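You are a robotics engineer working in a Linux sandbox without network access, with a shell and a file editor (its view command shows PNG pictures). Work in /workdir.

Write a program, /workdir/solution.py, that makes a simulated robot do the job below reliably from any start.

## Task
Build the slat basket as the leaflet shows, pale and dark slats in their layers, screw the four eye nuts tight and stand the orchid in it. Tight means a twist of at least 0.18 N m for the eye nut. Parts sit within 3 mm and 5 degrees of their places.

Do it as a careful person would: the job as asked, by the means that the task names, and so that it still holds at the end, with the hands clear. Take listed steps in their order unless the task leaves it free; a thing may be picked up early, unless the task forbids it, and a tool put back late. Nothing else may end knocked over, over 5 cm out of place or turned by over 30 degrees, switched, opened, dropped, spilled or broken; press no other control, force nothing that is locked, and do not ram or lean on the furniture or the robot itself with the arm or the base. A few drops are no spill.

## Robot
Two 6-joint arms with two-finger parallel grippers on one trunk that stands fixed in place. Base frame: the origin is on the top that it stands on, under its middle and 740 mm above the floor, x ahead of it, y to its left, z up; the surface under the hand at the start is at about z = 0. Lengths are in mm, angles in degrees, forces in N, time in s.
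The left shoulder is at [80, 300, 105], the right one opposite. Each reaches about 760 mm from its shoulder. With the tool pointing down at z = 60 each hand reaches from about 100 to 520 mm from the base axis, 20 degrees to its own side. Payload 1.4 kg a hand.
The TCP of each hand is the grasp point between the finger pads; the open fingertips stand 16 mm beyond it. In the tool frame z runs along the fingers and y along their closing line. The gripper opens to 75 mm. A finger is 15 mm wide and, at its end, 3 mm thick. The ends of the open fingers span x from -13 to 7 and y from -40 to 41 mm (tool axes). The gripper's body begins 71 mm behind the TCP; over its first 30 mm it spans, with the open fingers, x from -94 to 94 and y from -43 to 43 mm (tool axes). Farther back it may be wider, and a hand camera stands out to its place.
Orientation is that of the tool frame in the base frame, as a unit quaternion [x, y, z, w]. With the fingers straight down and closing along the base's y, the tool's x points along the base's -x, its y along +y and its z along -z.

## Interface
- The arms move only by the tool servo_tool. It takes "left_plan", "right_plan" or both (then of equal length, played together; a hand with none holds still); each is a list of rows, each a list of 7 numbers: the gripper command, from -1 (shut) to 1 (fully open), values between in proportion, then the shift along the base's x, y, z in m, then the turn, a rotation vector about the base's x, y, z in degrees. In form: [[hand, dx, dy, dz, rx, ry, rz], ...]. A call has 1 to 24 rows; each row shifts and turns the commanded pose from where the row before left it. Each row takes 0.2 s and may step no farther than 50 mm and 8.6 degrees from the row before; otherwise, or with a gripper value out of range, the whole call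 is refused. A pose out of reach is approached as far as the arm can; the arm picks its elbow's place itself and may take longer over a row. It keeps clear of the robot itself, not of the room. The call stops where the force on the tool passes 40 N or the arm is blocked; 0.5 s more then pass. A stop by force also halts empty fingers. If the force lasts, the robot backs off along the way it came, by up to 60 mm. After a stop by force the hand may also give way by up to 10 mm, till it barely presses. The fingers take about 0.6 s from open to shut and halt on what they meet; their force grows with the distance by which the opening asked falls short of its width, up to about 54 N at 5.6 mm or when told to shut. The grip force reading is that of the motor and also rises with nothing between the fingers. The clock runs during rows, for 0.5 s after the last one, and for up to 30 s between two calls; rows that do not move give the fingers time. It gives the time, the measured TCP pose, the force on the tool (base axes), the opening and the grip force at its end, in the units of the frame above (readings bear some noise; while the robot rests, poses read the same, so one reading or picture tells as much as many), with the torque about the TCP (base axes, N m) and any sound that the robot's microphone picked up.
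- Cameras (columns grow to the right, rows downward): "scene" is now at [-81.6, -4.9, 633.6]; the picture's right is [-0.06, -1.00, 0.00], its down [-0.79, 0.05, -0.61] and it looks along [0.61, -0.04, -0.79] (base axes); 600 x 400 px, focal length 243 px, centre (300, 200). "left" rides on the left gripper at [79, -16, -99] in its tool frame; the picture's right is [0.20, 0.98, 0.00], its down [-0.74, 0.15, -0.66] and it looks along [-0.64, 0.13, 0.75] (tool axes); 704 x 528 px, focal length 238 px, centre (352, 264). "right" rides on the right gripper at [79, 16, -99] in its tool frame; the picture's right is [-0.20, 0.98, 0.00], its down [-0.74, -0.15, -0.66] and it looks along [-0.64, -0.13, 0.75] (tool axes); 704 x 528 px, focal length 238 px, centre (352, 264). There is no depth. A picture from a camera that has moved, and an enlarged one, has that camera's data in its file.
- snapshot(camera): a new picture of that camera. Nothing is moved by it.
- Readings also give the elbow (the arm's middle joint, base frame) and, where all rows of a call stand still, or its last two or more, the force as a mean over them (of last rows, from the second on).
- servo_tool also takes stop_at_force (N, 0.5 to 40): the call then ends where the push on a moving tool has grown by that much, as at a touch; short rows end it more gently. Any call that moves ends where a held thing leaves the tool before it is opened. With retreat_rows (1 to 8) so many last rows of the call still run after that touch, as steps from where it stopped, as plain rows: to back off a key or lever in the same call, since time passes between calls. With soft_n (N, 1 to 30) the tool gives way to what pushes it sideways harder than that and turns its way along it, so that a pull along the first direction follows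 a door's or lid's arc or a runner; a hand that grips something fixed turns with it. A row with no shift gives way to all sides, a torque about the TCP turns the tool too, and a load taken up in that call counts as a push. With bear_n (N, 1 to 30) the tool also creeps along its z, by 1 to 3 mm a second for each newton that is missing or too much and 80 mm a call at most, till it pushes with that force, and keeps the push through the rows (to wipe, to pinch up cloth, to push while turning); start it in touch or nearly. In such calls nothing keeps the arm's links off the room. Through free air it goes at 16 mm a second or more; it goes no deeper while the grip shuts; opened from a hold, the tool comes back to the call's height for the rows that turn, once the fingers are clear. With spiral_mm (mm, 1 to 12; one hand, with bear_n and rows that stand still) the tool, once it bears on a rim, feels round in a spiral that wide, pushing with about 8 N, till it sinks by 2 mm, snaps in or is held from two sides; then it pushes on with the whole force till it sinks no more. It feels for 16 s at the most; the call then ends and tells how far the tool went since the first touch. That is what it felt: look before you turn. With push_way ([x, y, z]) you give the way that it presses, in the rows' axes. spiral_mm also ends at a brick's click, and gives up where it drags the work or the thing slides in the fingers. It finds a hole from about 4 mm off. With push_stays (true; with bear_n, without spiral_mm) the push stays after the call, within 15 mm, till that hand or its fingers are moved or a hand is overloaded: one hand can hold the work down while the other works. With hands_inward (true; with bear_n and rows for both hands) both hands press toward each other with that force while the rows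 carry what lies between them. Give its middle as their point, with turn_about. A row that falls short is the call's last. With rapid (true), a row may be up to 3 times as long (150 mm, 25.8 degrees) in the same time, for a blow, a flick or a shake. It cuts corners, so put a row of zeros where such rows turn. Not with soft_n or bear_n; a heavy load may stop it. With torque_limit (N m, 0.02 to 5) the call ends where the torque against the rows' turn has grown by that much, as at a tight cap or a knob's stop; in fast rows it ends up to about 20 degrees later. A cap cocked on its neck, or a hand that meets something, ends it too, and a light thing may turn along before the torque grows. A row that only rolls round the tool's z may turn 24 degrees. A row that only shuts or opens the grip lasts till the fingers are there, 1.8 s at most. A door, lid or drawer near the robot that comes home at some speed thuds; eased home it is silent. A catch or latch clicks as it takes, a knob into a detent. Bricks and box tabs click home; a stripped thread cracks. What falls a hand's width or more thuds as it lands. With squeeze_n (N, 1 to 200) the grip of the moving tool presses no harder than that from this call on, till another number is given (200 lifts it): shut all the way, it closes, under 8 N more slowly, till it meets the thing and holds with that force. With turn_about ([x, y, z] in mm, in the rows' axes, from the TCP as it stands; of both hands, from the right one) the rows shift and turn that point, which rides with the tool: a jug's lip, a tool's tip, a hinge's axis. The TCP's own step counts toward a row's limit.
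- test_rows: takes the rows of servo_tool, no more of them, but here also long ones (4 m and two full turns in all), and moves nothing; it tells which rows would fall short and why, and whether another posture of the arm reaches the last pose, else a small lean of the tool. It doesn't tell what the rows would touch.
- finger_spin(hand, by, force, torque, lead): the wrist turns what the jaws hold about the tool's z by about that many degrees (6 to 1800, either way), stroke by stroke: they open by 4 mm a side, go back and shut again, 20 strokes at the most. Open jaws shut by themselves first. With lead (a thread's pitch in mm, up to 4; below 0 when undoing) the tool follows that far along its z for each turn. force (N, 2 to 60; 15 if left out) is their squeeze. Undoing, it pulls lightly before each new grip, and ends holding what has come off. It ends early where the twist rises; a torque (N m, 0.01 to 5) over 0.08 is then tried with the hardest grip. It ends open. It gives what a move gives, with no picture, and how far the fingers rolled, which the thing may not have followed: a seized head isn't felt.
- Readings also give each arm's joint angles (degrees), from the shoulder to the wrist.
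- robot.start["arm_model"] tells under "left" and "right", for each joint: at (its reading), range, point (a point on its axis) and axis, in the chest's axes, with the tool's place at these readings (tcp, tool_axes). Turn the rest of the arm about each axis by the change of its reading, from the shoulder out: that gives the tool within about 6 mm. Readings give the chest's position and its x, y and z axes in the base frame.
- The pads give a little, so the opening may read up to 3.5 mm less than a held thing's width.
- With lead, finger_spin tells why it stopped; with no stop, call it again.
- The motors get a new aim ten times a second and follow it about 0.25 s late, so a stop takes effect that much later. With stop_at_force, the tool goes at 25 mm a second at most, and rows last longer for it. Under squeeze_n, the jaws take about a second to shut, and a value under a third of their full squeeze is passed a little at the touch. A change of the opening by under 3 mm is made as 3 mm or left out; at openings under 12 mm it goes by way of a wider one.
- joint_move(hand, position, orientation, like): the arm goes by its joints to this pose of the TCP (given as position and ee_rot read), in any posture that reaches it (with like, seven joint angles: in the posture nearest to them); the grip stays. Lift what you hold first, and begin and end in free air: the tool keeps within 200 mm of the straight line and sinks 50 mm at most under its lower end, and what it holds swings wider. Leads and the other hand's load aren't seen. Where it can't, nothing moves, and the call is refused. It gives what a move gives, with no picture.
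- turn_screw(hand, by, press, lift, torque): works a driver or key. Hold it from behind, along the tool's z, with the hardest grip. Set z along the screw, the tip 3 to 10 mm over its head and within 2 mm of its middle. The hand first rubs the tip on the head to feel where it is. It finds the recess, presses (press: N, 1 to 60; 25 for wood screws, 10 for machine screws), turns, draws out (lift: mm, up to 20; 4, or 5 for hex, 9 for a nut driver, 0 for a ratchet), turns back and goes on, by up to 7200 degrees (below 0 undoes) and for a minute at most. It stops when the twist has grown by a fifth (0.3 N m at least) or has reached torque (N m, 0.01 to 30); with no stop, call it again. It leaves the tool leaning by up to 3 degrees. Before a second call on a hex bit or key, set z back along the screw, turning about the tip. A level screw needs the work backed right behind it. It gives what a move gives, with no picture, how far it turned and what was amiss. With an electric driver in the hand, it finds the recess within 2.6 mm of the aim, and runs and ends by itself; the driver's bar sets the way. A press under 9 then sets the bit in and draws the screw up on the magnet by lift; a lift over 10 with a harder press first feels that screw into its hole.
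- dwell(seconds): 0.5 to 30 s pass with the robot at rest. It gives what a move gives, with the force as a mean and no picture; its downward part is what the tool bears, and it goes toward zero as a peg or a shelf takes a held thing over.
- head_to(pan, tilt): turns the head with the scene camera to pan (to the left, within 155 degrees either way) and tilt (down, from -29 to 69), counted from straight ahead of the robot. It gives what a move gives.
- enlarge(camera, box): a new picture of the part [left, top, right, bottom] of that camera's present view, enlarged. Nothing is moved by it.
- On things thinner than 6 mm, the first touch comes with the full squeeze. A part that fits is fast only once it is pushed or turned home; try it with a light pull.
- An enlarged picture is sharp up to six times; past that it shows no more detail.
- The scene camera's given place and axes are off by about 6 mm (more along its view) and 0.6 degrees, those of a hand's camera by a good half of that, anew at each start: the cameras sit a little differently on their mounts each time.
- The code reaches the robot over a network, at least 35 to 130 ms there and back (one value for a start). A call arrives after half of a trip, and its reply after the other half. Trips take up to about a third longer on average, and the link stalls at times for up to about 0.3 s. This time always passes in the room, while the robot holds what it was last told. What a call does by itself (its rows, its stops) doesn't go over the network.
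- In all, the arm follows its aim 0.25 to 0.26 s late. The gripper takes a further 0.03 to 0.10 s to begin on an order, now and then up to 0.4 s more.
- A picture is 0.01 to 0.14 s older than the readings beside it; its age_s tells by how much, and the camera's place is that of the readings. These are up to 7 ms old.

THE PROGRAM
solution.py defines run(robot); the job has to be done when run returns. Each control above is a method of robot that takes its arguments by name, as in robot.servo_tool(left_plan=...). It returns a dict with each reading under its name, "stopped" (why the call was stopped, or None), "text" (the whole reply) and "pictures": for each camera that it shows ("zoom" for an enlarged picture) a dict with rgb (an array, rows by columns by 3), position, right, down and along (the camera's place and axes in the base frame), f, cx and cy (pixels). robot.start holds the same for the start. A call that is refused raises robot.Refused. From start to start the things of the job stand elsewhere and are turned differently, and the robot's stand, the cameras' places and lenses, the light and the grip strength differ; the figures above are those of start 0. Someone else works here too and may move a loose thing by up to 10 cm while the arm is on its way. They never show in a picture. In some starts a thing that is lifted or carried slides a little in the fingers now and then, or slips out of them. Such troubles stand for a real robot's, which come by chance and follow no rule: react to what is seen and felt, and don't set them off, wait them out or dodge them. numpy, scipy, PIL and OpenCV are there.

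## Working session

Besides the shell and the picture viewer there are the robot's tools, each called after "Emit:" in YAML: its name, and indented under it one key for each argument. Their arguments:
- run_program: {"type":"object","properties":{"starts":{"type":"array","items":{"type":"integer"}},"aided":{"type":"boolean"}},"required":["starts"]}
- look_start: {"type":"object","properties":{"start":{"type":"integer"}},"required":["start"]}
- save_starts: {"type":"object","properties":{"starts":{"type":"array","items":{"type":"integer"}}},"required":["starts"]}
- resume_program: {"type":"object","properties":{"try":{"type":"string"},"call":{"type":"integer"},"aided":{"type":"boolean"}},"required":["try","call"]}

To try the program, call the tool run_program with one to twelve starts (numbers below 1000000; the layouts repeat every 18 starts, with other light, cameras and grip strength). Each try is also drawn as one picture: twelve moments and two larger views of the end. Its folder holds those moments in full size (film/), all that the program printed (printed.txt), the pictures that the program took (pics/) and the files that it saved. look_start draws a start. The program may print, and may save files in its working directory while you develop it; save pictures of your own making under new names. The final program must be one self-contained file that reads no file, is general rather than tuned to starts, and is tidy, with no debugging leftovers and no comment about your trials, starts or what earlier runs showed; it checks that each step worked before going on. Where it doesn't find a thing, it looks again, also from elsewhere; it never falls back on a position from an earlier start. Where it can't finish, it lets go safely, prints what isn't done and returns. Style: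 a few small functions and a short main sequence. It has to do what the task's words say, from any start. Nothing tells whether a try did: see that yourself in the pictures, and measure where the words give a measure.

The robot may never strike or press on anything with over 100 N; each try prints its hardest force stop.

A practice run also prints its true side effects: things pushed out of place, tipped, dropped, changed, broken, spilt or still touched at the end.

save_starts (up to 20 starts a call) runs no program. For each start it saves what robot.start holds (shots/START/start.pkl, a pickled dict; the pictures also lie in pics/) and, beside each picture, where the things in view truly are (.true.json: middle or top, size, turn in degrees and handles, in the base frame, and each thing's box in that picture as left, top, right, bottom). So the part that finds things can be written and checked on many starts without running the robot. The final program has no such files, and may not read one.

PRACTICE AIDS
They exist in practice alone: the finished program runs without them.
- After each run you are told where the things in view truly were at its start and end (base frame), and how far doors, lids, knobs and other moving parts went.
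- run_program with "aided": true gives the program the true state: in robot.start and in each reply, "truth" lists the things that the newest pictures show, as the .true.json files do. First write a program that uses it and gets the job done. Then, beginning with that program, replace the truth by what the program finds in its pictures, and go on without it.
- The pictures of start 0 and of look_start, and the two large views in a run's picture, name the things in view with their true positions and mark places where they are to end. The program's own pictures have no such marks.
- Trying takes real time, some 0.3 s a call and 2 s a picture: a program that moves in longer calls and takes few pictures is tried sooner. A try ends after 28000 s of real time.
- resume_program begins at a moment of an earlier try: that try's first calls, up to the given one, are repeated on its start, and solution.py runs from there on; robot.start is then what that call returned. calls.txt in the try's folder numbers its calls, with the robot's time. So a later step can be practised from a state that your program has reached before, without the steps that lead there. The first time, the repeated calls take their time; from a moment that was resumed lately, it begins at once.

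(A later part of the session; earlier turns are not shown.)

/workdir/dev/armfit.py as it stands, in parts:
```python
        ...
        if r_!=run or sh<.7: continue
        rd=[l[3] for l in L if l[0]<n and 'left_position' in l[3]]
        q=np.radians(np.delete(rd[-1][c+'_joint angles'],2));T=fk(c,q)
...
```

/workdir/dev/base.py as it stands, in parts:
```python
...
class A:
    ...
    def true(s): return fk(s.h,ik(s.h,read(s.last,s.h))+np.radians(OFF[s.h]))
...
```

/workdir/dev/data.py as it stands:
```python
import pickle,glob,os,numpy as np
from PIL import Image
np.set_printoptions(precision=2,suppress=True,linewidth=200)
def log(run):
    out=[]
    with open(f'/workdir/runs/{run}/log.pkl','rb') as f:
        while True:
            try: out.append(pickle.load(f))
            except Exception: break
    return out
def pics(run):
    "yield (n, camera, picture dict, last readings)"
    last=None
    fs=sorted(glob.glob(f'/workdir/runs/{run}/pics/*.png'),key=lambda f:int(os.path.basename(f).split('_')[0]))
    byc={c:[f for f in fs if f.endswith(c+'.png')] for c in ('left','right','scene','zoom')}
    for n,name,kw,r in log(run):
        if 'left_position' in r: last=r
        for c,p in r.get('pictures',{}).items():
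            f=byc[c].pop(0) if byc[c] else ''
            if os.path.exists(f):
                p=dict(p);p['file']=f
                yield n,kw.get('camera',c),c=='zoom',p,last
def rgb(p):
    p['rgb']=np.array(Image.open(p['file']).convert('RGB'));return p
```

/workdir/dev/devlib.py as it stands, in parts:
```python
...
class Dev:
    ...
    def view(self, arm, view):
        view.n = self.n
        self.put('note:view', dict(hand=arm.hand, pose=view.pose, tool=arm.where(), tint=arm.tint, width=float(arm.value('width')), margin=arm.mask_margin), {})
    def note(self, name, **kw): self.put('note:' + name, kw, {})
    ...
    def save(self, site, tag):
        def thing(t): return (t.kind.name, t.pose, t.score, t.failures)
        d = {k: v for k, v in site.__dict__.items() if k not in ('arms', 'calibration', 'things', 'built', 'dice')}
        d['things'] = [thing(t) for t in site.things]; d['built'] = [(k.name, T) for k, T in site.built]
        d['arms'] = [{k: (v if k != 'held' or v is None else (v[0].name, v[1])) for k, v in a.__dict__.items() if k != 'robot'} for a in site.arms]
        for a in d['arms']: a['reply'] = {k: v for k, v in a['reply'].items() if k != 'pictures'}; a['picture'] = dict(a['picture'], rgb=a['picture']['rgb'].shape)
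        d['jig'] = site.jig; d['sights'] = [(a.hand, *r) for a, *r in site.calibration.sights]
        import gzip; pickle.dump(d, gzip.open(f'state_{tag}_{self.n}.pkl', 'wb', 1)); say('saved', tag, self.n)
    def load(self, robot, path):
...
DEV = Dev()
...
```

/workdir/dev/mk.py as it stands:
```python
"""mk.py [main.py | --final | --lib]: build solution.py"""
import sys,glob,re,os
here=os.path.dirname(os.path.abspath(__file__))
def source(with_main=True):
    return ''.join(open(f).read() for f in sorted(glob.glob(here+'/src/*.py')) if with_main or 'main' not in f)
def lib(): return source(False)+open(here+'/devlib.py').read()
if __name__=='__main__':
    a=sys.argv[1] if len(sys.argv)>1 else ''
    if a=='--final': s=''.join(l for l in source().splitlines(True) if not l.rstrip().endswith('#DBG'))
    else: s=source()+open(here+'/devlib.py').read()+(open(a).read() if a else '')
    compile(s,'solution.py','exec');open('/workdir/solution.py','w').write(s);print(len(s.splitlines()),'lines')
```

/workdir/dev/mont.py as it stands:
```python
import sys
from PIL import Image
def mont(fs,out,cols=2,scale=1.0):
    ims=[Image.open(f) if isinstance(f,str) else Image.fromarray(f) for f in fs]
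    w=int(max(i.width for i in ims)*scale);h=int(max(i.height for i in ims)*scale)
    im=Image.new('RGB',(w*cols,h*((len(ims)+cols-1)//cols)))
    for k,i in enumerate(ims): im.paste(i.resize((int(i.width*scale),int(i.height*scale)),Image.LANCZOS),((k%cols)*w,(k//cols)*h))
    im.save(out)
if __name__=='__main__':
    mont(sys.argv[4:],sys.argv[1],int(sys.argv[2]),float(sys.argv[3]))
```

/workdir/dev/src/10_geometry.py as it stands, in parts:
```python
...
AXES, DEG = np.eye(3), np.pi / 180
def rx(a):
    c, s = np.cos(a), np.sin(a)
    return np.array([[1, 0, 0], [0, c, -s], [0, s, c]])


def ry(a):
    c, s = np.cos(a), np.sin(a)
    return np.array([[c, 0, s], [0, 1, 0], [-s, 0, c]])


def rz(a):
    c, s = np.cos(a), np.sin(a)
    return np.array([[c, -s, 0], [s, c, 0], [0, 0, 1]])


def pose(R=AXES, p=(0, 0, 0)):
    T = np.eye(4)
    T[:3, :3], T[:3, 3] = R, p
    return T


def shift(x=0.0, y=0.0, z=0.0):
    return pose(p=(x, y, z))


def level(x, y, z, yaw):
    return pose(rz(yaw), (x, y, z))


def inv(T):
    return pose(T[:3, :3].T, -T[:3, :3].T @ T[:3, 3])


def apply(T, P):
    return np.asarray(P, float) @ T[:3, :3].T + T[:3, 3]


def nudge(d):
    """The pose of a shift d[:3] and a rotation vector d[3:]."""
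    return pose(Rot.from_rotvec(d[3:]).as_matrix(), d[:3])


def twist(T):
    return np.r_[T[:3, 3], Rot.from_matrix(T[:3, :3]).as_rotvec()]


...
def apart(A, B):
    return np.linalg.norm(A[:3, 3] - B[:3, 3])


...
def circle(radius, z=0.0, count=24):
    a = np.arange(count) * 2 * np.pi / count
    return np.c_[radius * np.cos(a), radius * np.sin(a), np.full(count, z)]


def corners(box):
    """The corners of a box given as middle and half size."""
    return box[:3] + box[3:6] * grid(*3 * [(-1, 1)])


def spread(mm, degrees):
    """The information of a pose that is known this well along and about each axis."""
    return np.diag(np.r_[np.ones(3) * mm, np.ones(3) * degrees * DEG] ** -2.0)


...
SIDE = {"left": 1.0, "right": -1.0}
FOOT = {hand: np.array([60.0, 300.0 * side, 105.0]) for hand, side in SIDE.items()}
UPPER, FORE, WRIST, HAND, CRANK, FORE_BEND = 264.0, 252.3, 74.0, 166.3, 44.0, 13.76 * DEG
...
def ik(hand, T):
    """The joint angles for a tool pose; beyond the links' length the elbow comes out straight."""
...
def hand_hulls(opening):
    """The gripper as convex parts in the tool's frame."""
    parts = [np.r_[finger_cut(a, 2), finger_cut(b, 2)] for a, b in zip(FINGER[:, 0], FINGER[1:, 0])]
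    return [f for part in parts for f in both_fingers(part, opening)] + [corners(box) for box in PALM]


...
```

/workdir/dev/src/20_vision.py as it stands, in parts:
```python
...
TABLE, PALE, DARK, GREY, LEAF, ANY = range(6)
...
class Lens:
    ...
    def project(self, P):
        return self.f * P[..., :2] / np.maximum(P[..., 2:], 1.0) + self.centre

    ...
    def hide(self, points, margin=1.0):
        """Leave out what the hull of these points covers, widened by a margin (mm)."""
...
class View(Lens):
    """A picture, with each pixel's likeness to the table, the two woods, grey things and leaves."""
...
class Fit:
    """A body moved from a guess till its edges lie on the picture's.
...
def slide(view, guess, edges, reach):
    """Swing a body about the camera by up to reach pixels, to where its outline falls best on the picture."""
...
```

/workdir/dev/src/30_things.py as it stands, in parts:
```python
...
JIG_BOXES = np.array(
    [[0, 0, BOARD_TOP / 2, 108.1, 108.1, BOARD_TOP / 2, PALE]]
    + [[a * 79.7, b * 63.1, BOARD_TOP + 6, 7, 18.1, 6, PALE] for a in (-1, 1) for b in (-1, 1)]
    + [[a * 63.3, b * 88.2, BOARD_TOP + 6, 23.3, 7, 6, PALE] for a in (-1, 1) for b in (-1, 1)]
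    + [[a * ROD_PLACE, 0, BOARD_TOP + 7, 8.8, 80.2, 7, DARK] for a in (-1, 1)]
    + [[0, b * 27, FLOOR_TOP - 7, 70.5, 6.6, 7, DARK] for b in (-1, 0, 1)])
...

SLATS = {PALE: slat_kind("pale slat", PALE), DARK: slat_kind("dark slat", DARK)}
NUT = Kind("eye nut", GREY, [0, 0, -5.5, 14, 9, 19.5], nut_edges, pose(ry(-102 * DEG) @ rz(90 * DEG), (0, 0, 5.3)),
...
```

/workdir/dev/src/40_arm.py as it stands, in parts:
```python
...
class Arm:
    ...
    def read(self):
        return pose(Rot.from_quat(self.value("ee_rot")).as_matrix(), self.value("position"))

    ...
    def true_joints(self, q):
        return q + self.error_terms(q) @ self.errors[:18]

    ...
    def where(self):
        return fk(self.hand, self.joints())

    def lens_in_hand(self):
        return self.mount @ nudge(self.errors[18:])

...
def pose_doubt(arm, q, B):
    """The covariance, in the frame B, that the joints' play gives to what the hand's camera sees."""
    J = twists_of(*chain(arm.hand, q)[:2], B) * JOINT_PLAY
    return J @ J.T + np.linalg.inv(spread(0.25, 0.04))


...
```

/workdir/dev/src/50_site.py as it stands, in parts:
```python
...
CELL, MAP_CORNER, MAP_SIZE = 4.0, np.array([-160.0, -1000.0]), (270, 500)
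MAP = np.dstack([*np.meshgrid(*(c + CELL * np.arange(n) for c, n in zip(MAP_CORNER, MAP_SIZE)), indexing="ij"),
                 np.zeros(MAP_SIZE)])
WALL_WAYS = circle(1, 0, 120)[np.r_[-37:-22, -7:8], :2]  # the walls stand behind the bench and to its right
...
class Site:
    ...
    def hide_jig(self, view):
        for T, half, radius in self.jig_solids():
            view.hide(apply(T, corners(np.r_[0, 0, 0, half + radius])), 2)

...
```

```bash
cd /workdir; wc -l dev/src/*; cat runs/010_start0/say.txt; cat > dev/off.py <<'E'
"""offline helpers"""
import sys; sys.path.insert(0,'/workdir/dev')
import mk, glob, json, time
from PIL import Image
exec(mk.lib())
from data import log, pics
from mont import mont
def R(run): return run if '_' in str(run) else os.path.basename(glob.glob(f'/workdir/runs/{int(run):03d}_*')[0])
def state(run,tag):
    fs=sorted(glob.glob(f'/workdir/runs/{run}/state_{tag}_*.pkl'),key=lambda f:int(f.split('_')[-1][:-4]))
    return DEV.load(None,fs[-1])
def views(run,ns=None):
    L=log(run);notes={n:kw for n,name,kw,r in L if name=='note:view'};out={}
    for n,c,z,p,r in pics(run):
        if n in notes and (ns is None or n in ns):
            k=notes[n];p['rgb']=np.array(Image.open(p['file']).convert('RGB'));v=View(p,k['pose'],k['tint']);v.n=n;v.tool=k['tool'];v.hand=k['hand'];v.width=k['width']
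            for hull in hand_hulls(k['width']): v.hide(apply(k['tool'],hull),k['margin'])
            out[n]=v
    return out
def survey_views(run,i=0):
    k=[kw for n,name,kw,r in log(run) if name=='note:views'][i];V=views(run,k['ns'])
    for n,h in zip(k['ns'],k['hidden']): V[n].hidden=np.unpackbits(h).reshape(V[n].hidden.shape)
    return list(V.values())
def truth(i):
    T={}
    for f in glob.glob(f'/workdir/shots/{i%18}/pics/*.true.json'):
        for t in json.load(open(f))['things']: T[(t['name'],tuple(t['centre']))]=t
    return list(T.values())
def overlay(v,items=(),s=1,gamma=.75,hid=True):
    im=cv2.resize((255*(v.rgb/255)**gamma).astype(np.uint8),None,fx=s,fy=s,interpolation=cv2.INTER_CUBIC)
    if hid: cv2.drawContours(im,cv2.findContours(cv2.resize(v.hidden,None,fx=s,fy=s),cv2.RETR_LIST,cv2.CHAIN_APPROX_NONE)[0],-1,(0,200,255),1)
    for T,edges in items:
        X=inv(v.pose)@T;rims=edges(v,X)[0]
        for u,w in v.project(apply(X,rims[:,0])): cv2.circle(im,(int(((u+.5)*s-.5)*8),int(((w+.5)*s-.5)*8)),7,(255,0,255),-1,cv2.LINE_AA,3)
    return im
def mapimg(site,s=2):
    im=np.zeros(MAP_SIZE+(3,),np.uint8);im[site.seen]=(130,130,130);im[site.flat]=(200,170,110);im[site.bare]=(70,110,80);im[site.room<0]=(200,60,60)
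    out=(site.walls-MAP[...,:2]@WALL_WAYS.T).min(-1)<0;im[out]=im[out]//2+np.array([0,0,100],np.uint8)
    im=cv2.resize(im,None,fx=s,fy=s,interpolation=cv2.INTER_NEAREST)
    col={'pale slat':(255,255,0),'dark slat':(255,120,0),'eye nut':(0,255,255),'orchid':(255,0,255)}
    def box(T,b,c): cv2.polylines(im,[cv2.convexHull((((apply(T,corners(b))[:,:2]-MAP_CORNER)/CELL+.5)*s)[:,::-1].astype(np.int32))],True,c,1)
    for t in site.things: box(t.pose,t.kind.box,col[t.kind.name])
    box(site.jig,JIG_BOXES[0],(255,255,255))
    return np.ascontiguousarray(im[::-1,::-1])
def compare(site,i):
    out=[]
    for t in truth(i):
        c=[x for x in site.things if x.kind.name in t['name']]
        if not c: out.append(('MISS',t['name']));continue
        x=min(c,key=lambda x:np.linalg.norm(apply(x.pose,x.kind.box[:3])[:2]-t['centre'][:2]));out.append(np.linalg.norm(apply(x.pose,x.kind.box[:3])[:2]-t['centre'][:2]).round(1).item())
    return out
E
cd dev; python3 - <<'E'
from off import *
s=state('010_start0','survey');print(compare(s,0))
for t in s.things: print(t.kind.name,t.pose[:3,3],round(t.score,2))
V=survey_views('010_start0');print(len(V))
Image.fromarray(mapimg(s)).save('/tmp/a.png')
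mont([overlay(v,[(t.pose,t.kind.edges) for t in s.things]) for v in V[13:25]],'/tmp/b.png',4,.68)
E
```

```text
  205 dev/src/10_geometry.py
  227 dev/src/20_vision.py
  125 dev/src/30_things.py
  232 dev/src/40_arm.py
  184 dev/src/50_site.py
  136 dev/src/60_survey.py
 1109 total
[10 18s 8r] find_jig left 25 0.84 288 [ 380.39 -104.67    2.37]
[14 22s 10r]   cal left 0.79 305 [-10.71  -3.36   1.26  -1.52   0.44  -0.23]
[17 24s 12r]   cal left 0.86 463 [ 3.79  0.76  0.77 -0.05  0.08  0.29]
[20 28s 14r]   cal left 0.86 290 [ 4.95  0.79  1.9  -0.76  0.44  0.03]
[23 33s 16r]   cal left 0.91 398 [-0.33 -2.35  0.05 -0.13 -0.12 -0.17]
[26 36s 18r]   cal left 0.78 318 [-1.19  1.88 -0.3   0.19  0.25  0.11]
[29 39s 19r]   cal left 0.85 335 [-1.26 -2.09  2.27 -0.27  0.16 -0.13]
[32 42s 21r]   cal left 0.86 434 [ 1.61  0.83 -0.75  0.07  0.07  0.22]
[35 44s 23r]   cal left 0.88 295 [-3.28 -0.71  2.18 -0.06  0.12 -0.09]
[38 47s 25r]   cal left 0.87 397 [-1.81 -2.51  1.22 -0.22  0.13 -0.12]
[38 47s 25r] tips left [0.83 0.32 9.  ] [0.93 0.27 6.59] 2.3
[41 52s 31r] find_jig right 25 0.82 354 [ 385.4  -105.35   -4.  ]
[45 56s 34r]   cal right 0.8 472 [-0.17  1.82  3.34  0.24 -0.07 -0.16]
[48 58s 36r]   cal right 0.9 425 [-1.02 -0.19 -0.76 -0.01  0.21 -0.16]
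[51 62s 38r]   cal right 0.77 395 [-0.55 -0.94 -1.82  0.13 -0.03 -0.05]
[54 65s 40r]   cal right 0.88 452 [ 0.89  0.9   0.81 -0.09 -0.1   0.14]
[57 69s 42r]   cal right 0.86 512 [-0.29 -0.41 -0.38  0.17  0.18  0.01]
[60 73s 44r]   cal right 0.79 448 [ 1.53 -0.18  0.25  0.2  -0.05 -0.21]
[63 77s 47r]   cal right 0.9 394 [-0.64 -0.48 -1.24  0.08  0.04 -0.25]
[66 80s 49r]   cal right 0.88 430 [ 0.37  0.61  0.35 -0.06 -0.1   0.05]
[69 83s 51r]   cal right 0.81 451 [-1.03 -1.48  0.16 -0.05  0.18  0.04]
[69 83s 51r] tips right [ 1.36  0.57 -2.16] [ 0.72  0.77 -5.75] 2.58
[69 83s 51r] left [-0.17 -0.32  0.68  1.18 -0.64 -1.66  0.    0.03  0.05  0.27  0.98  0.    0.   -0.    0.    0.15 -0.04  0.    0.82  0.14  7.28 -0.    0.   -0.  ]
[69 83s 51r] right [-0.22 -0.92  1.06  0.84 -0.96  2.33  0.    0.09  0.    0.36  1.29  0.    0.   -0.    0.    0.15  0.    0.03  1.02  1.48 -4.46  0.   -0.   -0.01]
[69 83s 51r] [ 371.15 -103.69] -0.09
[128 171s 106r] saved survey 128
[14.1, 11.0, 10.8, 9.5, 6.5, 6.8, 6.3, 6.7, 5.6, 8.4, 7.1, 6.8, 8.7, 8.9, 13.8, 11.3]
pale slat [292.66 204.78   6.66] 0.99
pale slat [351.22 111.38   6.47] 0.99
pale slat [354.79 315.53   6.6 ] 0.98
dark slat [ 253.57 -503.83    6.57] 0.98
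dark slat [ 304.18 -293.4     7.43] 0.98
pale slat [419.28 401.28   6.8 ] 0.98
pale slat [320.38 156.88   6.47] 0.97
dark slat [ 291.78 -364.92    7.22] 0.95
pale slat [504.27 156.76   6.79] 0.95
pale slat [265.39 257.17   7.66] 0.93
dark slat [ 463.54 -548.39    6.85] 0.92
dark slat [ 175.46 -151.37    6.96] 0.9
dark slat [ 259.54 -425.8     7.07] 0.88
pale slat [265.    19.49   7.44] 0.87
dark slat [ 292.24 -277.      6.85] 0.7
eye nut [ 410.25 -453.93    5.15] 0.64
eye nut [ 471.23 -332.97    5.26] 0.62
eye nut [ 530.   -433.87    5.07] 0.49
eye nut [ 499.47 -166.7     5.2 ] 0.43
orchid [ 598.55 -356.2    -0.55] 0.39
dark slat [ 313.61 -347.11    7.04] 0.38
orchid [ 559.22 -291.41    0.27] 0.26
28
```

View /tmp/a.png

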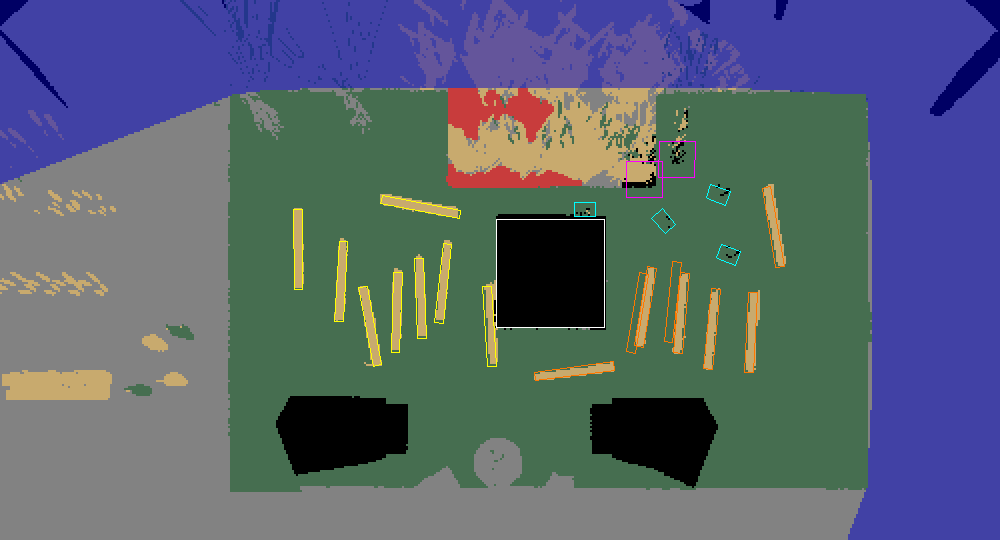

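View /tmp/b.png

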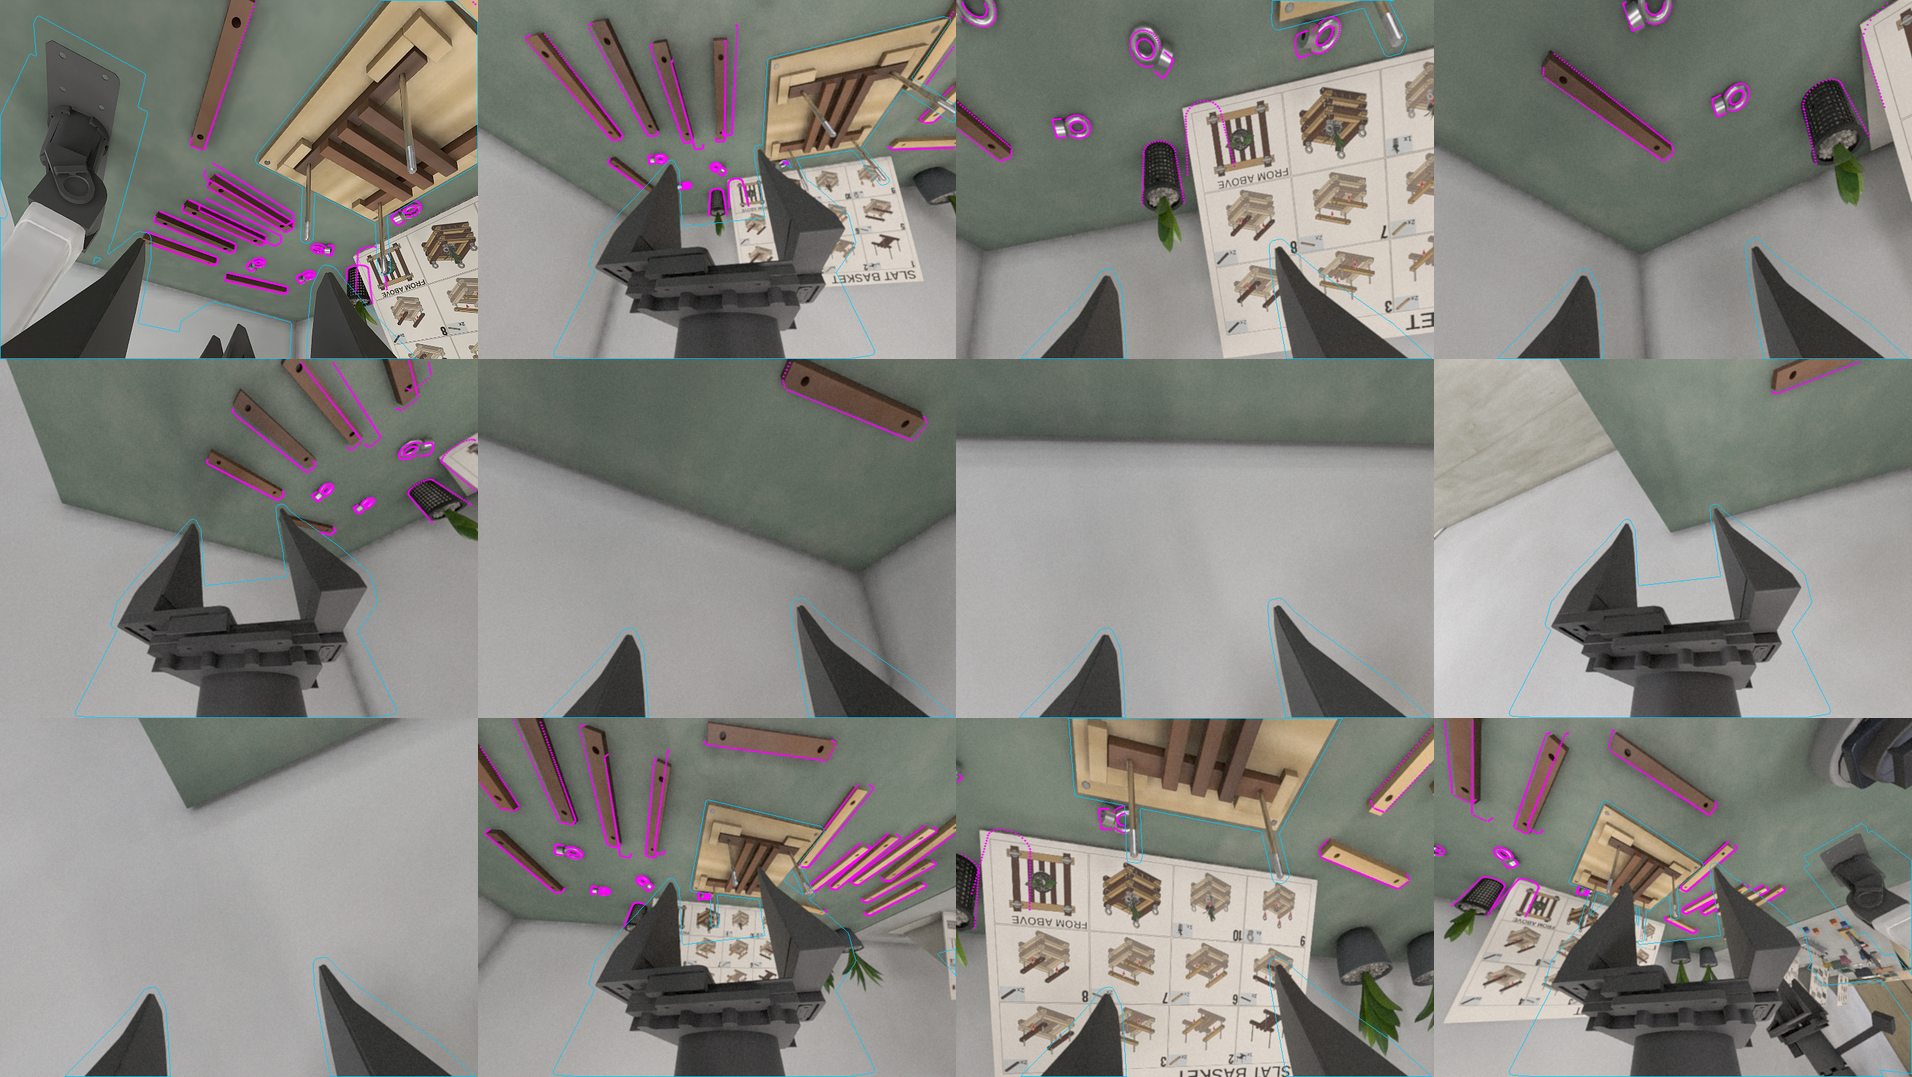

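```bash
cd /workdir/dev; cat > gt.py <<'E'
from off import *
def world_edges(i):
    S=[(SLATS[PALE if 'pale' in t['name'] else DARK],level(*t['centre'],t['yaw']*DEG)) for t in truth(i) if 'slat' in t['name']]
    def E(v,X):
        o=[]
        for k,T in S:
            if apply(X@T,[0,0,0])[2]<40 or apart(inv(X),T)>650: continue
            r,a,b=k.edges(v,X@T);r=r@T[:3,:3].T;r[:,0]+=T[:3,3];o.append((r,a,b))
        return [np.concatenate(x) for x in zip(*o)] if o else [np.zeros((0,3,3)),[],[]]
    return E
def measure(run,i):
    E=world_edges(i);out=[];s=state(run,'survey');L=log(run)
    for v in views(run).values():
        arm=[a for a in s.arms if a.hand==v.hand][0]
        rd=[l[3] for l in L if l[0]<v.n and 'left_position' in l[3]][-1];arm.reply=rd
        v.pose=arm.where()@arm.lens_in_hand();s.hide_jig(v)
        g=slide(v,pose(),E,24)
        c=v.pose[:3,3]*[1,1,0];A=np.eye(6);A[:3,3:]=-np.cross(np.eye(3),c).T*-1
        f=Fit(v,g,E,A.T@spread(15,3)@A,(10,8,6,4,3,2))
        if f.share>.75 and f.count>250:
            C=inv(f.seen);out.append((v.hand,ik(v.hand,arm.read()),C,f.gained,arm.mount,v.pose,v.n))
    return out
if __name__=='__main__':
    o=measure(sys.argv[1],int(sys.argv[2]));pickle.dump(o,open(f'/tmp/gt_{sys.argv[2]}.pkl','wb'))
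    for h,q,C,I,M,P,n in o: print(n,h,np.degrees(q).round(0),C[:3,3]-P[:3,3],Rot.from_matrix(C[:3,:3]@P[:3,:3].T).as_rotvec(degrees=True))
E
python3 gt.py 010_start0 0
```

```text
10 left [25. -6. 83. 80. 90.  0.] [7.1  1.13 0.04] [-0.68 -0.25  0.1 ]
14 left [ 76. -11. 104.  58. 126.  24.] [ 7.01 -1.38  0.11] [ 0.02 -0.13 -0.05]
17 left [58. 13. 49. 83. 98. 27.] [ 5.64 -0.56  0.97] [-0.05  0.05 -0.08]
20 left [ 52.   4.  84.  81.  65. -58.] [ 4.85 -1.9   0.65] [ 0.05 -0.03  0.26]
23 left [ 58.   9.  79.  76. 104.  61.] [7.95 0.01 0.06] [-0.18 -0.09  0.29]
29 left [ 75.  -5.  87.  77. 106. -28.] [ 8.64 -0.75 -2.31] [-0.16  0.35  0.08]
32 left [45. 12. 55. 79. 65. -8.] [ 4.64 -1.1   3.1 ] [-0.04  0.08  0.06]
38 left [68.  6. 76. 70. 88.  9.] [ 7.27 -0.53  0.52] [0.12 0.05 0.33]
41 right [25. -5. 82. 80. 90. -0.] [ 7.46 -2.35  0.42] [0.14 0.01 0.02]
42 right [25. -5. 82. 80. 90. -0.] [ 9.78 -1.76 -8.67] [ 0.97 -0.14 -0.09]
45 right [ 71.  -8.  97.  82. 125.  57.] [ 6.61 -2.69 -0.27] [-0.2  -0.16  0.27]
48 right [ 36. -10. 102.  52.  95.  42.] [ 6.99 -1.64  0.96] [-0.1  -0.07  0.21]
54 right [ 57.  13.  70.  81. 110.  44.] [ 6.14 -3.57  0.08] [ 0.1  -0.11  0.11]
57 right [ 41.   4.  84.  77.  85. -64.] [ 5.67 -1.46 -1.33] [ 0.28  0.19 -0.07]
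60 right [ 60. -16. 105.  68. 117.   4.] [ 6.24 -2.09 -0.27] [-0.08 -0.05  0.36]
66 right [ 49.  -4.  89.  60. 119.  60.] [ 5.84 -2.9   1.69] [ 0.03 -0.12  0.22]
69 right [ 23.   9.  82.  65. 104. -33.] [ 7.62 -1.57 -1.64] [0.42 0.05 0.15]
72 left [  1. -15. 100.  80.  91.   2.] [ 8.32  2.63 -0.44] [-1.08 -0.58  0.34]
88 left [ 25. -14. 100.  79.  91.   1.] [8.31 0.62 0.01] [-0.7  -0.21  0.29]
92 left [ 49. -14. 100.  79.  90.   1.] [ 6.18 -1.05  0.04] [-0.27 -0.17  0.23]
94 left [50.  8. 60. 80. 90.  1.] [ 6.79 -1.54  0.69] [-0.07 -0.01  0.35]
96 left [ 72. -14. 100.  79.  90.   1.] [ 6.47  0.36 -2.14] [-0.1  -0.23  0.17]
98 left [72.  7. 63. 78. 91.  1.] [ 5.69 -4.77 -7.89] [-0.36 -0.13  0.47]
101 right [  0. -14. 100.  80.  91.  -2.] [ 6.36 -3.56  0.66] [ 0.19 -0.36  0.16]
107 right [-49. -14. 100.  80.  91.  -2.] [ 6.97 -6.64 -0.04] [ 0.25 -0.6   0.48]
117 right [ 26. -13.  99.  80.  91.  -2.] [ 7.1  -2.31  0.89] [ 0.06 -0.01  0.06]
121 right [ 49. -14. 100.  80.  91.  -3.] [ 7.   -1.73  0.3 ] [-0.09  0.08 -0.05]
123 right [50.  9. 60. 80. 91. -3.] [ 5.3  -2.94 -1.59] [ 0.24 -0.17 -0.03]
127 right [73.  9. 60. 80. 91. -2.] [ 5.39 -3.51 -1.85] [0.15 0.02 0.06]
```

```bash
cd /workdir/dev; cat > gt2.py <<'E'
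from off import *
from scipy.optimize import least_squares
def fk2(hand,q,y):
    s=SIDE[hand];B=shift(*FOOT[hand])@nudge(np.r_[y[0:3],y[3]*DEG,y[4]*DEG,0])
    R=rz(-s*q[0]);p=20*R[:,0];R=R@rx(y[5]*DEG)@ry(q[1]);p=p+(UPPER+y[8])*R[:,2];R=R@rz(y[6]*DEG)@ry(q[2]);p=p+(FORE+y[9])*(R@ry(-FORE_BEND))[:,2]
    R=R@rz(y[7]*DEG)@ry(q[3]);p=p+WRIST*R[:,2];H=R@rx(-s*(q[4]-np.pi/2))@rz(-s*q[5])
    return B@pose(H,p+H@[CRANK,0,HAND])
for i in sys.argv[1:]:
  O=pickle.load(open(f'/tmp/gt_{i}.pkl','rb'));s=state(os.path.basename(sorted(glob.glob(f'/workdir/runs/*_start{i}/state_survey*'))[-1].rsplit('/',1)[0]),'survey')
  for arm in s.arms:
    D=[o for o in O if o[0]==arm.hand]
    for name,use in (('none',[0]*10),('shift',[1,1,1]+[0]*7),('base',[1]*5+[0]*5),('base+',[1]*8+[0]*2),('all',[1]*10)):
        def res(x,raw=False):
            arm.errors=x[:24];out=[]
            for h,q,C,I,M,P,n in D:
                qq=arm.true_joints(q);Cm=fk2(h,qq,x[24:]*use)@arm.lens_in_hand()
                e=twist(C@inv(Cm));cov=np.linalg.inv(I+1e-9*np.eye(6))*3+pose_doubt(arm,qq,pose())
                out+=list(np.linalg.solve(np.linalg.cholesky(cov),e))
            return np.r_[out,np.linalg.cholesky(arm.certainty).T@(x[:24]-arm.expected),x[24:]/[6,6,3,1,1,1,1,1,2,2]]
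        r=least_squares(res,np.r_[arm.expected,np.zeros(10)],loss='soft_l1',max_nfev=12)
        print(i,arm.hand,name,len(D),round(r.cost,1),r.x[:6],r.x[18:21],r.x[24:])
E
python3 gt2.py 0
```

```text
0 left none 14 88.1 [-0.6   0.21  0.03  0.25 -0.19 -1.7 ] [1.51 0.55 6.75] [0. 0. 0. 0. 0. 0. 0. 0. 0. 0.]
0 left shift 14 66.2 [-0.93  0.36 -0.03  0.37 -0.69 -1.89] [1.67 0.61 6.86] [0.8  0.2  0.16 0.   0.   0.   0.   0.   0.   0.  ]
0 left base 14 81.2 [-0.51  0.28  0.02  0.24 -0.16 -1.65] [1.47 0.57 6.76] [ 0.43  0.12  0.08 -0.34 -0.02  0.    0.    0.    0.    0.  ]
0 left base+ 14 57.1 [-0.21  0.59  0.06  0.32 -0.52 -1.61] [1.43 0.62 6.96] [ 0.87  0.03  0.16 -0.22 -0.54 -0.65  0.31  0.29  0.    0.  ]
0 left all 14 56.6 [-0.21  0.55  0.08  0.32 -0.52 -1.61] [1.43 0.6  6.96] [ 0.87  0.04  0.15 -0.23 -0.54 -0.65  0.31  0.3  -0.    0.32]
0 right none 15 78.4 [-1.24  0.3   0.31  0.5  -1.11  1.49] [ 0.06  1.05 -5.04] [0. 0. 0. 0. 0. 0. 0. 0. 0. 0.]
0 right shift 15 69.6 [-1.1   0.24  0.21  0.44 -1.11  1.51] [ 0.41  1.   -5.3 ] [ 0.91 -0.62 -0.06  0.    0.    0.    0.    0.    0.    0.  ]
0 right base 15 88.7 [-0.9   0.04  0.07  0.31 -0.73  1.22] [ 0.75  0.91 -5.62] [ 0.21 -0.14  0.03  0.18  0.25  0.    0.    0.    0.    0.  ]
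0 right base+ 15 57.9 [-0.69  0.24  0.31  0.62 -0.96  1.91] [ 0.49  0.94 -5.08] [ 1.47 -0.83 -0.15 -0.13 -0.12  0.5   0.06 -0.27  0.    0.  ]
0 right all 15 57.4 [-0.68  0.24  0.27  0.66 -0.96  1.91] [ 0.5   0.95 -5.09] [ 1.44 -0.82 -0.11 -0.13 -0.12  0.5   0.06 -0.26 -0.39  0.06]
```

Emit:
run_program:
  starts: [7,4,2]

```text
start 7: the program ran to its end; ended at 144 s after 114 calls; force stops 0; side effects: none; picture: runs/011_start7/film.png
truly, at the start (base frame, mm): pale slat middle [333.0, 337.0, 7.0], turned -161.0 degrees; pale slat middle [303.0, 410.0, 7.0], turned -5.0 degrees; pale slat middle [306.0, 465.0, 7.0], turned -2.0 degrees; pale slat middle [323.0, 505.0, 7.0], turned -1.0 degrees; dark slat middle [264.0, 43.0, 7.0], turned -170.0 degrees; dark slat middle [305.0, -22.0, 7.0], turned 3.0 degrees; dark slat middle [311.0, -67.0, 7.0], turned 1.0 degrees; dark slat middle [320.0, -128.0, 7.0], turned 177.0 degrees; pale slat middle [188.0, 582.0, 7.0], turned -13.0 degrees; pale slat middle [164.0, 695.0, 7.0], turned -16.0 degrees; pale slat middle [492.0, 601.0, 7.0], turned 137.0 degrees; pale slat middle [471.0, 380.0, 7.0], turned -71.0 degrees; dark slat middle [164.0, -139.0, 7.0], turned 74.0 degrees; dark slat middle [443.0, -38.0, 7.0], turned -94.0 degrees; basket orchid middle [353.0, -289.0, 72.0], turned 89.0 degrees; eye nut middle [387.0, -171.0, 7.0], turned 160.0 degrees
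truly, at the end (base frame, mm): pale slat middle [333.0, 337.0, 7.0], turned -161.0 degrees; pale slat middle [303.0, 410.0, 7.0], turned -5.0 degrees; pale slat middle [306.0, 465.0, 7.0], turned -2.0 degrees; pale slat middle [323.0, 505.0, 7.0], turned -1.0 degrees; dark slat middle [264.0, 43.0, 7.0], turned -170.0 degrees; dark slat middle [305.0, -22.0, 7.0], turned 3.0 degrees; dark slat middle [311.0, -67.0, 7.0], turned 1.0 degrees; dark slat middle [320.0, -128.0, 7.0], turned 177.0 degrees; pale slat middle [188.0, 582.0, 7.0], turned -13.0 degrees; pale slat middle [164.0, 695.0, 7.0], turned -16.0 degrees; pale slat middle [492.0, 601.0, 7.0], turned 137.0 degrees; pale slat middle [471.0, 380.0, 7.0], turned -71.0 degrees; dark slat middle [164.0, -139.0, 7.0], turned 74.0 degrees; dark slat middle [443.0, -38.0, 7.0], turned -94.0 degrees; basket orchid middle [353.0, -289.0, 72.0], turned 89.0 degrees; eye nut middle [387.0, -171.0, 7.0], turned 160.0 degrees
[8, 6, 8, 1]

start 4: the program ran to its end; ended at 173 s after 128 calls; force stops 0; side effects: none; picture: runs/011_start4/film.png
truly, at the start (base frame, mm): pale slat middle [287.0, -42.0, 7.0], turned 0.0 degrees; pale slat middle [208.0, 16.0, 7.0], turned 5.0 degrees; pale slat middle [444.0, 165.0, 7.0], turned 101.0 degrees; pale slat middle [299.0, 98.0, 7.0], turned -3.0 degrees; dark slat middle [282.0, -328.0, 7.0], turned -9.0 degrees; dark slat middle [271.0, -394.0, 7.0], turned -5.0 degrees; dark slat middle [301.0, -444.0, 7.0], turned 2.0 degrees; dark slat middle [260.0, -506.0, 7.0], turned 1.0 degrees; pale slat middle [323.0, 184.0, 7.0], turned -16.0 degrees; pale slat middle [118.0, 137.0, 7.0], turned -21.0 degrees; pale slat middle [353.0, -87.0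, 7.0], turned -1.0 degrees; pale slat middle [508.0, 66.0, 7.0], turned -83.0 degrees; dark slat middle [206.0, -655.0, 7.0], turned -64.0 degrees; dark slat middle [424.0, -494.0, 7.0], turned 100.0 degrees; basket orchid middle [566.0, -604.0, 72.0], turned -79.0 degrees; eye nut middle [406.0, -678.0, 7.0], turned -16.0 degrees
truly, at the end (base frame, mm): pale slat middle [287.0, -42.0, 7.0], turned 0.0 degrees; pale slat middle [208.0, 16.0, 7.0], turned 5.0 degrees; pale slat middle [444.0, 165.0, 7.0], turned 101.0 degrees; pale slat middle [299.0, 98.0, 7.0], turned -3.0 degrees; dark slat middle [282.0, -328.0, 7.0], turned -9.0 degrees; dark slat middle [271.0, -394.0, 7.0], turned -5.0 degrees; dark slat middle [301.0, -444.0, 7.0], turned 2.0 degrees; dark slat middle [260.0, -506.0, 7.0], turned 1.0 degrees; pale slat middle [323.0, 184.0, 7.0], turned -16.0 degrees; pale slat middle [118.0, 137.0, 7.0], turned -21.0 degrees; pale slat middle [353.0, -87.0, 7.0], turned -1.0 degrees; pale slat middle [508.0, 66.0, 7.0], turned -83.0 degrees; dark slat middle [206.0, -655.0, 7.0], turned -64.0 degrees; dark slat middle [424.0, -494.0, 7.0], turned 100.0 degrees; basket orchid middle [566.0, -604.0, 72.0], turned -79.0 degrees; eye nut middle [406.0, -678.0, 7.0], turned -16.0 degrees
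[8, 6, 5, 0]

start 2: the program ran to its end; ended at 171 s after 128 calls; force stops 0; side effects: none; picture: runs/011_start2/film.png
truly, at the start (base frame, mm): pale slat middle [311.0, -17.0, 7.0], turned 0.0 degrees; pale slat middle [282.0, 68.0, 7.0], turned 2.0 degrees; pale slat middle [307.0, 105.0, 7.0], turned 0.0 degrees; pale slat middle [307.0, 359.0, 7.0], turned 40.0 degrees; dark slat middle [266.0, -298.0, 7.0], turned -9.0 degrees; dark slat middle [310.0, -368.0, 7.0], turned 3.0 degrees; dark slat middle [348.0, -418.0, 7.0], turned 3.0 degrees; dark slat middle [343.0, -468.0, 7.0], turned 1.0 degrees; pale slat middle [267.0, 193.0, 7.0], turned -13.0 degrees; pale slat middle [239.0, 261.0, 7.0], turned -3.0 degrees; pale slat middle [421.0, 97.0, 7.0], turned -92.0 degrees; pale slat middle [473.0, 99.0, 7.0], turned -98.0 degrees; dark slat middle [295.0, -511.0, 7.0], turned -3.0 degrees; dark slat middle [594.0, -549.0, 7.0], turned 93.0 degrees; basket orchid middle [492.0, -514.0, 72.0], turned -10.0 degrees; eye nut middle [404.0, -284.0, 7.0], turned 96.0 degrees
truly, at the end (base frame, mm): pale slat middle [311.0, -17.0, 7.0], turned 0.0 degrees; pale slat middle [282.0, 68.0, 7.0], turned 2.0 degrees; pale slat middle [307.0, 105.0, 7.0], turned 0.0 degrees; pale slat middle [307.0, 359.0, 7.0], turned 40.0 degrees; dark slat middle [266.0, -298.0, 7.0], turned -9.0 degrees; dark slat middle [310.0, -368.0, 7.0], turned 3.0 degrees; dark slat middle [348.0, -418.0, 7.0], turned 3.0 degrees; dark slat middle [343.0, -468.0, 7.0], turned 1.0 degrees; pale slat middle [267.0, 193.0, 7.0], turned -13.0 degrees; pale slat middle [239.0, 261.0, 7.0], turned -3.0 degrees; pale slat middle [421.0, 97.0, 7.0], turned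 -92.0 degrees; pale slat middle [473.0, 99.0, 7.0], turned -98.0 degrees; dark slat middle [295.0, -511.0, 7.0], turned -3.0 degrees; dark slat middle [594.0, -549.0, 7.0], turned 93.0 degrees; basket orchid middle [492.0, -514.0, 72.0], turned -10.0 degrees; eye nut middle [247.0, -139.0, 7.0], turned -81.0 degrees
[11, 8, 6, 2]
```

```bash
cd /workdir/dev; for i in 7 4; do python3 gt.py 011_start$i $i > /tmp/gt$i.txt & done; wait; python3 gt.py 011_start2 2 > /tmp/gt2.txt; sed -i "s/loss='soft_l1',max_nfev=12/loss='huber',f_scale=3,x_scale='jac',max_nfev=25/; s/('shift',\[1,1,1\]+\[0\]\*7),//" gt2.py; (python3 gt2.py 0 7 > /tmp/o1 & python3 gt2.py 4 2 > /tmp/o2; wait); cat /tmp/o1 /tmp/o2; grep -h "tips\|find\|\] left\|\] right" ../runs/011*/say.txt
```

```text
0 left none 14 122.9 [-1.08  0.67 -0.47  0.67 -0.65 -1.96] [2.07 0.28 7.29] [0. 0. 0. 0. 0. 0. 0. 0. 0. 0.]
0 left base 14 28.8 [-0.34  0.7   0.37  1.03 -1.23 -1.39] [1.28 0.09 7.31] [ 7.94  1.49 -0.46 -0.26 -0.91  0.    0.    0.    0.    0.  ]
0 left base+ 14 27.7 [-0.18  0.61  0.57  0.87 -1.38 -1.31] [1.08 0.1  7.31] [ 7.83  1.27  0.08 -0.23 -0.93 -0.16  0.04  0.26  0.    0.  ]
0 left all 14 26.2 [-0.27  0.28  0.89  0.91 -1.32 -1.35] [1.21 0.02 7.23] [ 7.56  1.41  0.68 -0.25 -0.91 -0.09  0.01  0.17 -0.89  1.42]
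0 right none 15 135.7 [-1.09 -0.03  0.87  0.76 -1.02  1.66] [-0.43  0.98 -3.35] [0. 0. 0. 0. 0. 0. 0. 0. 0. 0.]
0 right base 15 25.3 [-0.11 -0.   -0.05  1.38 -1.2   2.47] [ 0.7   0.78 -4.97] [ 7.25 -4.28 -1.43 -0.13 -0.18  0.    0.    0.    0.    0.  ]
0 right base+ 15 24.8 [-0.21  0.01 -0.06  1.37 -1.42  2.53] [ 0.78  0.79 -4.99] [ 7.15 -4.18 -1.44 -0.12 -0.21  0.02  0.12 -0.21  0.    0.  ]
0 right all 15 24.4 [-0.17  0.08 -0.11  1.32 -1.41  2.53] [ 0.78  0.8  -4.99] [ 7.17 -4.08 -0.43 -0.12 -0.21  0.03  0.09 -0.22 -0.69 -0.55]
7 left none 18 658.3 [-0.84  2.14 -0.63  3.07  0.    1.45] [-1.54 -3.24 -0.26] [0. 0. 0. 0. 0. 0. 0. 0. 0. 0.]
7 left base 18 42.7 [-0.37  0.5  -0.26  3.91 -0.38  1.81] [-1.62 -2.44 -5.75] [15.72 -0.8  -4.67  0.14 -0.78  0.    0.    0.    0.    0.  ]
7 left base+ 18 42.0 [-0.52  0.5  -0.26  3.87 -0.14  1.74] [-1.44 -2.4  -5.8 ] [15.73 -0.76 -4.59  0.13 -0.77  0.04 -0.09 -0.25  0.    0.  ]
7 left all 18 41.0 [-0.49  0.53 -0.25  3.81 -0.13  1.76] [-1.46 -2.4  -5.82] [15.72 -0.78 -2.79  0.14 -0.78  0.01 -0.08 -0.23 -1.38 -0.47]
7 right none 12 659.9 [ 3.81 -1.34  0.32 -5.68  0.99 -1.47] [ 7.46 -4.5  -0.72] [0. 0. 0. 0. 0. 0. 0. 0. 0. 0.]
7 right base 12 48.2 [ 0.24  0.31  0.02 -6.81  1.25 -2.77] [ 2.83 -0.79  0.98] [-27.19   4.78   0.77  -0.25  -0.87   0.     0.     0.     0.     0.  ]
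7 right base+ 12 42.6 [ 0.29  0.48 -0.18 -6.8   1.13 -2.96] [ 2.54 -0.83  0.9 ] [-27.35   3.93   0.68  -0.18  -0.7   -0.56  -0.42   0.3    0.     0.  ]
7 right all 12 42.0 [ 0.26  0.39 -0.03 -6.77  1.1  -2.95] [ 2.5  -0.87  0.9 ] [-27.36   3.79  -0.46  -0.18  -0.71  -0.58  -0.39   0.3    0.9    0.72]
4 left none 13 135.5 [ 0.27  0.66 -0.48  0.05  1.41 -3.99] [-0.42  2.04  2.5 ] [0. 0. 0. 0. 0. 0. 0. 0. 0. 0.]
4 left base 13 49.2 [ 0.25  0.1   0.59  0.45  0.7  -3.92] [-0.55  2.07  2.61] [ 6.08 -2.34 -2.16 -0.15 -1.06  0.    0.    0.    0.    0.  ]
4 left base+ 13 48.6 [ 0.23  0.09  0.58  0.42  0.07 -3.84] [-0.62  2.07  2.6 ] [ 6.05 -2.38 -2.11 -0.15 -1.06  0.13  0.01  0.49  0.    0.  ]
4 left all 13 47.4 [ 0.18 -0.26  0.89  0.42  0.06 -3.87] [-0.56  2.06  2.58] [ 5.96 -2.3  -1.49 -0.17 -1.06  0.17 -0.    0.46 -0.87  1.36]
4 right none 17 204.2 [-0.57  0.89 -0.09  0.94 -1.08 -2.03] [ 0.2  -0.61  1.52] [0. 0. 0. 0. 0. 0. 0. 0. 0. 0.]
4 right base 17 36.1 [-0.2   0.59 -0.35  1.39 -1.27 -1.62] [ 0.62 -0.16  1.01] [ 6.75 -1.18 -2.21  0.12 -1.01  0.    0.    0.    0.    0.  ]
4 right base+ 17 35.9 [-0.05  0.6  -0.38  1.41 -1.36 -1.58] [ 0.69 -0.19  1.01] [ 6.77 -1.12 -2.26  0.11 -1.01  0.04 -0.11 -0.12  0.    0.  ]
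4 right all 17 35.6 [-0.05  0.71 -0.41  1.34 -1.39 -1.58] [ 0.7  -0.18  1.02] [ 6.8  -1.11 -1.23  0.11 -1.01  0.03 -0.1  -0.14 -0.58 -0.67]
2 left none 15 257.6 [ 0.37  1.16 -0.26  0.55  3.02 -1.93] [-0.    3.7  -1.82] [0. 0. 0. 0. 0. 0. 0. 0. 0. 0.]
2 left base 15 50.2 [ 0.87  0.21  0.81  1.36  2.17 -1.22] [ 0.09  3.86 -1.84] [10.43 -2.19 -3.01  0.05 -1.33  0.    0.    0.    0.    0.  ]
2 left base+ 15 49.8 [ 1.02  0.18  0.89  1.3   2.03 -1.16] [ 0.01  3.89 -1.84] [10.39 -2.2  -2.8   0.06 -1.35 -0.05  0.09  0.18  0.    0.  ]
2 left all 15 48.3 [ 1.05 -0.07  1.09  1.22  2.05 -1.16] [ 0.06  3.86 -1.92] [10.29 -2.17 -1.2   0.05 -1.34 -0.02  0.14  0.16 -1.37  0.76]
2 right none 16 1064.5 [ 1.54 -4.51  3.35 -6.55 -0.89  2.  ] [ 2.57  2.24 -8.1 ] [0. 0. 0. 0. 0. 0. 0. 0. 0. 0.]
2 right base 16 67.5 [ 0.05  0.43 -0.46 -7.14 -0.58  1.53] [-0.1   1.88  1.11] [-30.25  -3.62   1.99  -0.39  -0.34   0.     0.     0.     0.     0.  ]
2 right base+ 16 66.3 [ 0.09  0.42 -0.35 -7.23 -0.46  1.48] [-0.32  1.94  1.08] [-30.26  -3.84   2.36  -0.38  -0.31  -0.14  -0.13   0.19   0.     0.  ]
2 right all 16 65.5 [ 0.1   0.53 -0.44 -7.22 -0.46  1.47] [-0.29  1.93  1.09] [-30.16  -3.94   0.87  -0.38  -0.3   -0.15  -0.13   0.2    1.38  -0.2 ]
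[10 18s 8r] find_jig left 25 0.76 313 [ 380.45 -170.87   15.67]
[38 48s 27r] tips left [ 0.01  4.31 -0.49] [ 0.32  2.67 -2.88] 3.3
[41 53s 30r] find_jig right 25 0.88 397 [ 349.16 -186.77  -21.46]
[69 83s 48r] tips right [-0.36  1.55  2.54] [-0.08  1.04 -0.11] 0.6
[69 83s 48r] left [-2.27  0.39  0.26  1.36  3.19 -1.56  0.    0.01  0.1  -0.11  0.66  0.    0.    0.    0.    0.14 -0.04  0.   -0.46  4.12 -1.73  0.01  0.   -0.01]
[69 83s 48r] right [ 3.41 -0.03 -0.47 -7.02 -0.16  1.42  0.    0.05  0.01  0.26  0.81  0.    0.   -0.   -0.    0.13 -0.01  0.02  0.17  2.02  0.88  0.   -0.    0.  ]
[10 18s 7r] find_jig left 25 0.74 309 [ 391.26 -215.64   13.55]
[38 51s 27r] tips left [-0.58  1.11  4.87] [0.25 1.74 1.7 ] 0.69
[41 58s 31r] find_jig right 25 0.78 426 [ 378.63 -207.41    0.8 ]
[69 87s 50r] tips right [ 1.13 -0.05  2.69] [ 0.76 -0.17  0.38] 0.13
[69 87s 50r] left [ 0.6   0.44 -0.05  0.53  1.22 -4.12  0.    0.01  0.07  0.18  1.09 -0.    0.    0.   -0.    0.15 -0.07 -0.01 -0.87  1.73  2.79 -0.    0.01  0.  ]
[69 87s 50r] right [-0.43 -0.31  0.13  0.88 -1.23 -1.64  0.    0.04  0.07  0.39  0.62  0.    0.   -0.    0.    0.15 -0.08  0.02  1.35 -0.16  1.4  -0.   -0.    0.  ]
[10 14s 6r] find_jig left 25 0.87 427 [395.81 184.9    7.74]
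[38 45s 25r] tips left [-0.7  -2.18 -3.33] [-1.06 -2.28 -6.67] 4.35
[41 49s 28r] find_jig right 25 0.71 310 [353.28 174.39 -24.64]
[69 75s 46r] tips right [3.05 1.21 4.53] [ 2.24 -0.66  0.07] 1.01
[69 75s 46r] left [-4.56 -0.39  1.06  2.79 -0.09  1.9   0.    0.05  0.01  0.13  0.39  0.    0.   -0.    0.    0.15 -0.06  0.02 -1.97 -2.15 -5.11  0.    0.   -0.01]
[69 75s 46r] right [ 5.02  1.6  -1.97 -6.53  1.85 -3.14  0.   -0.01  0.09  0.34  0.23  0.    0.    0.   -0.    0.13  0.    0.01  4.18 -0.61  1.45 -0.   -0.01 -0.  ]
```

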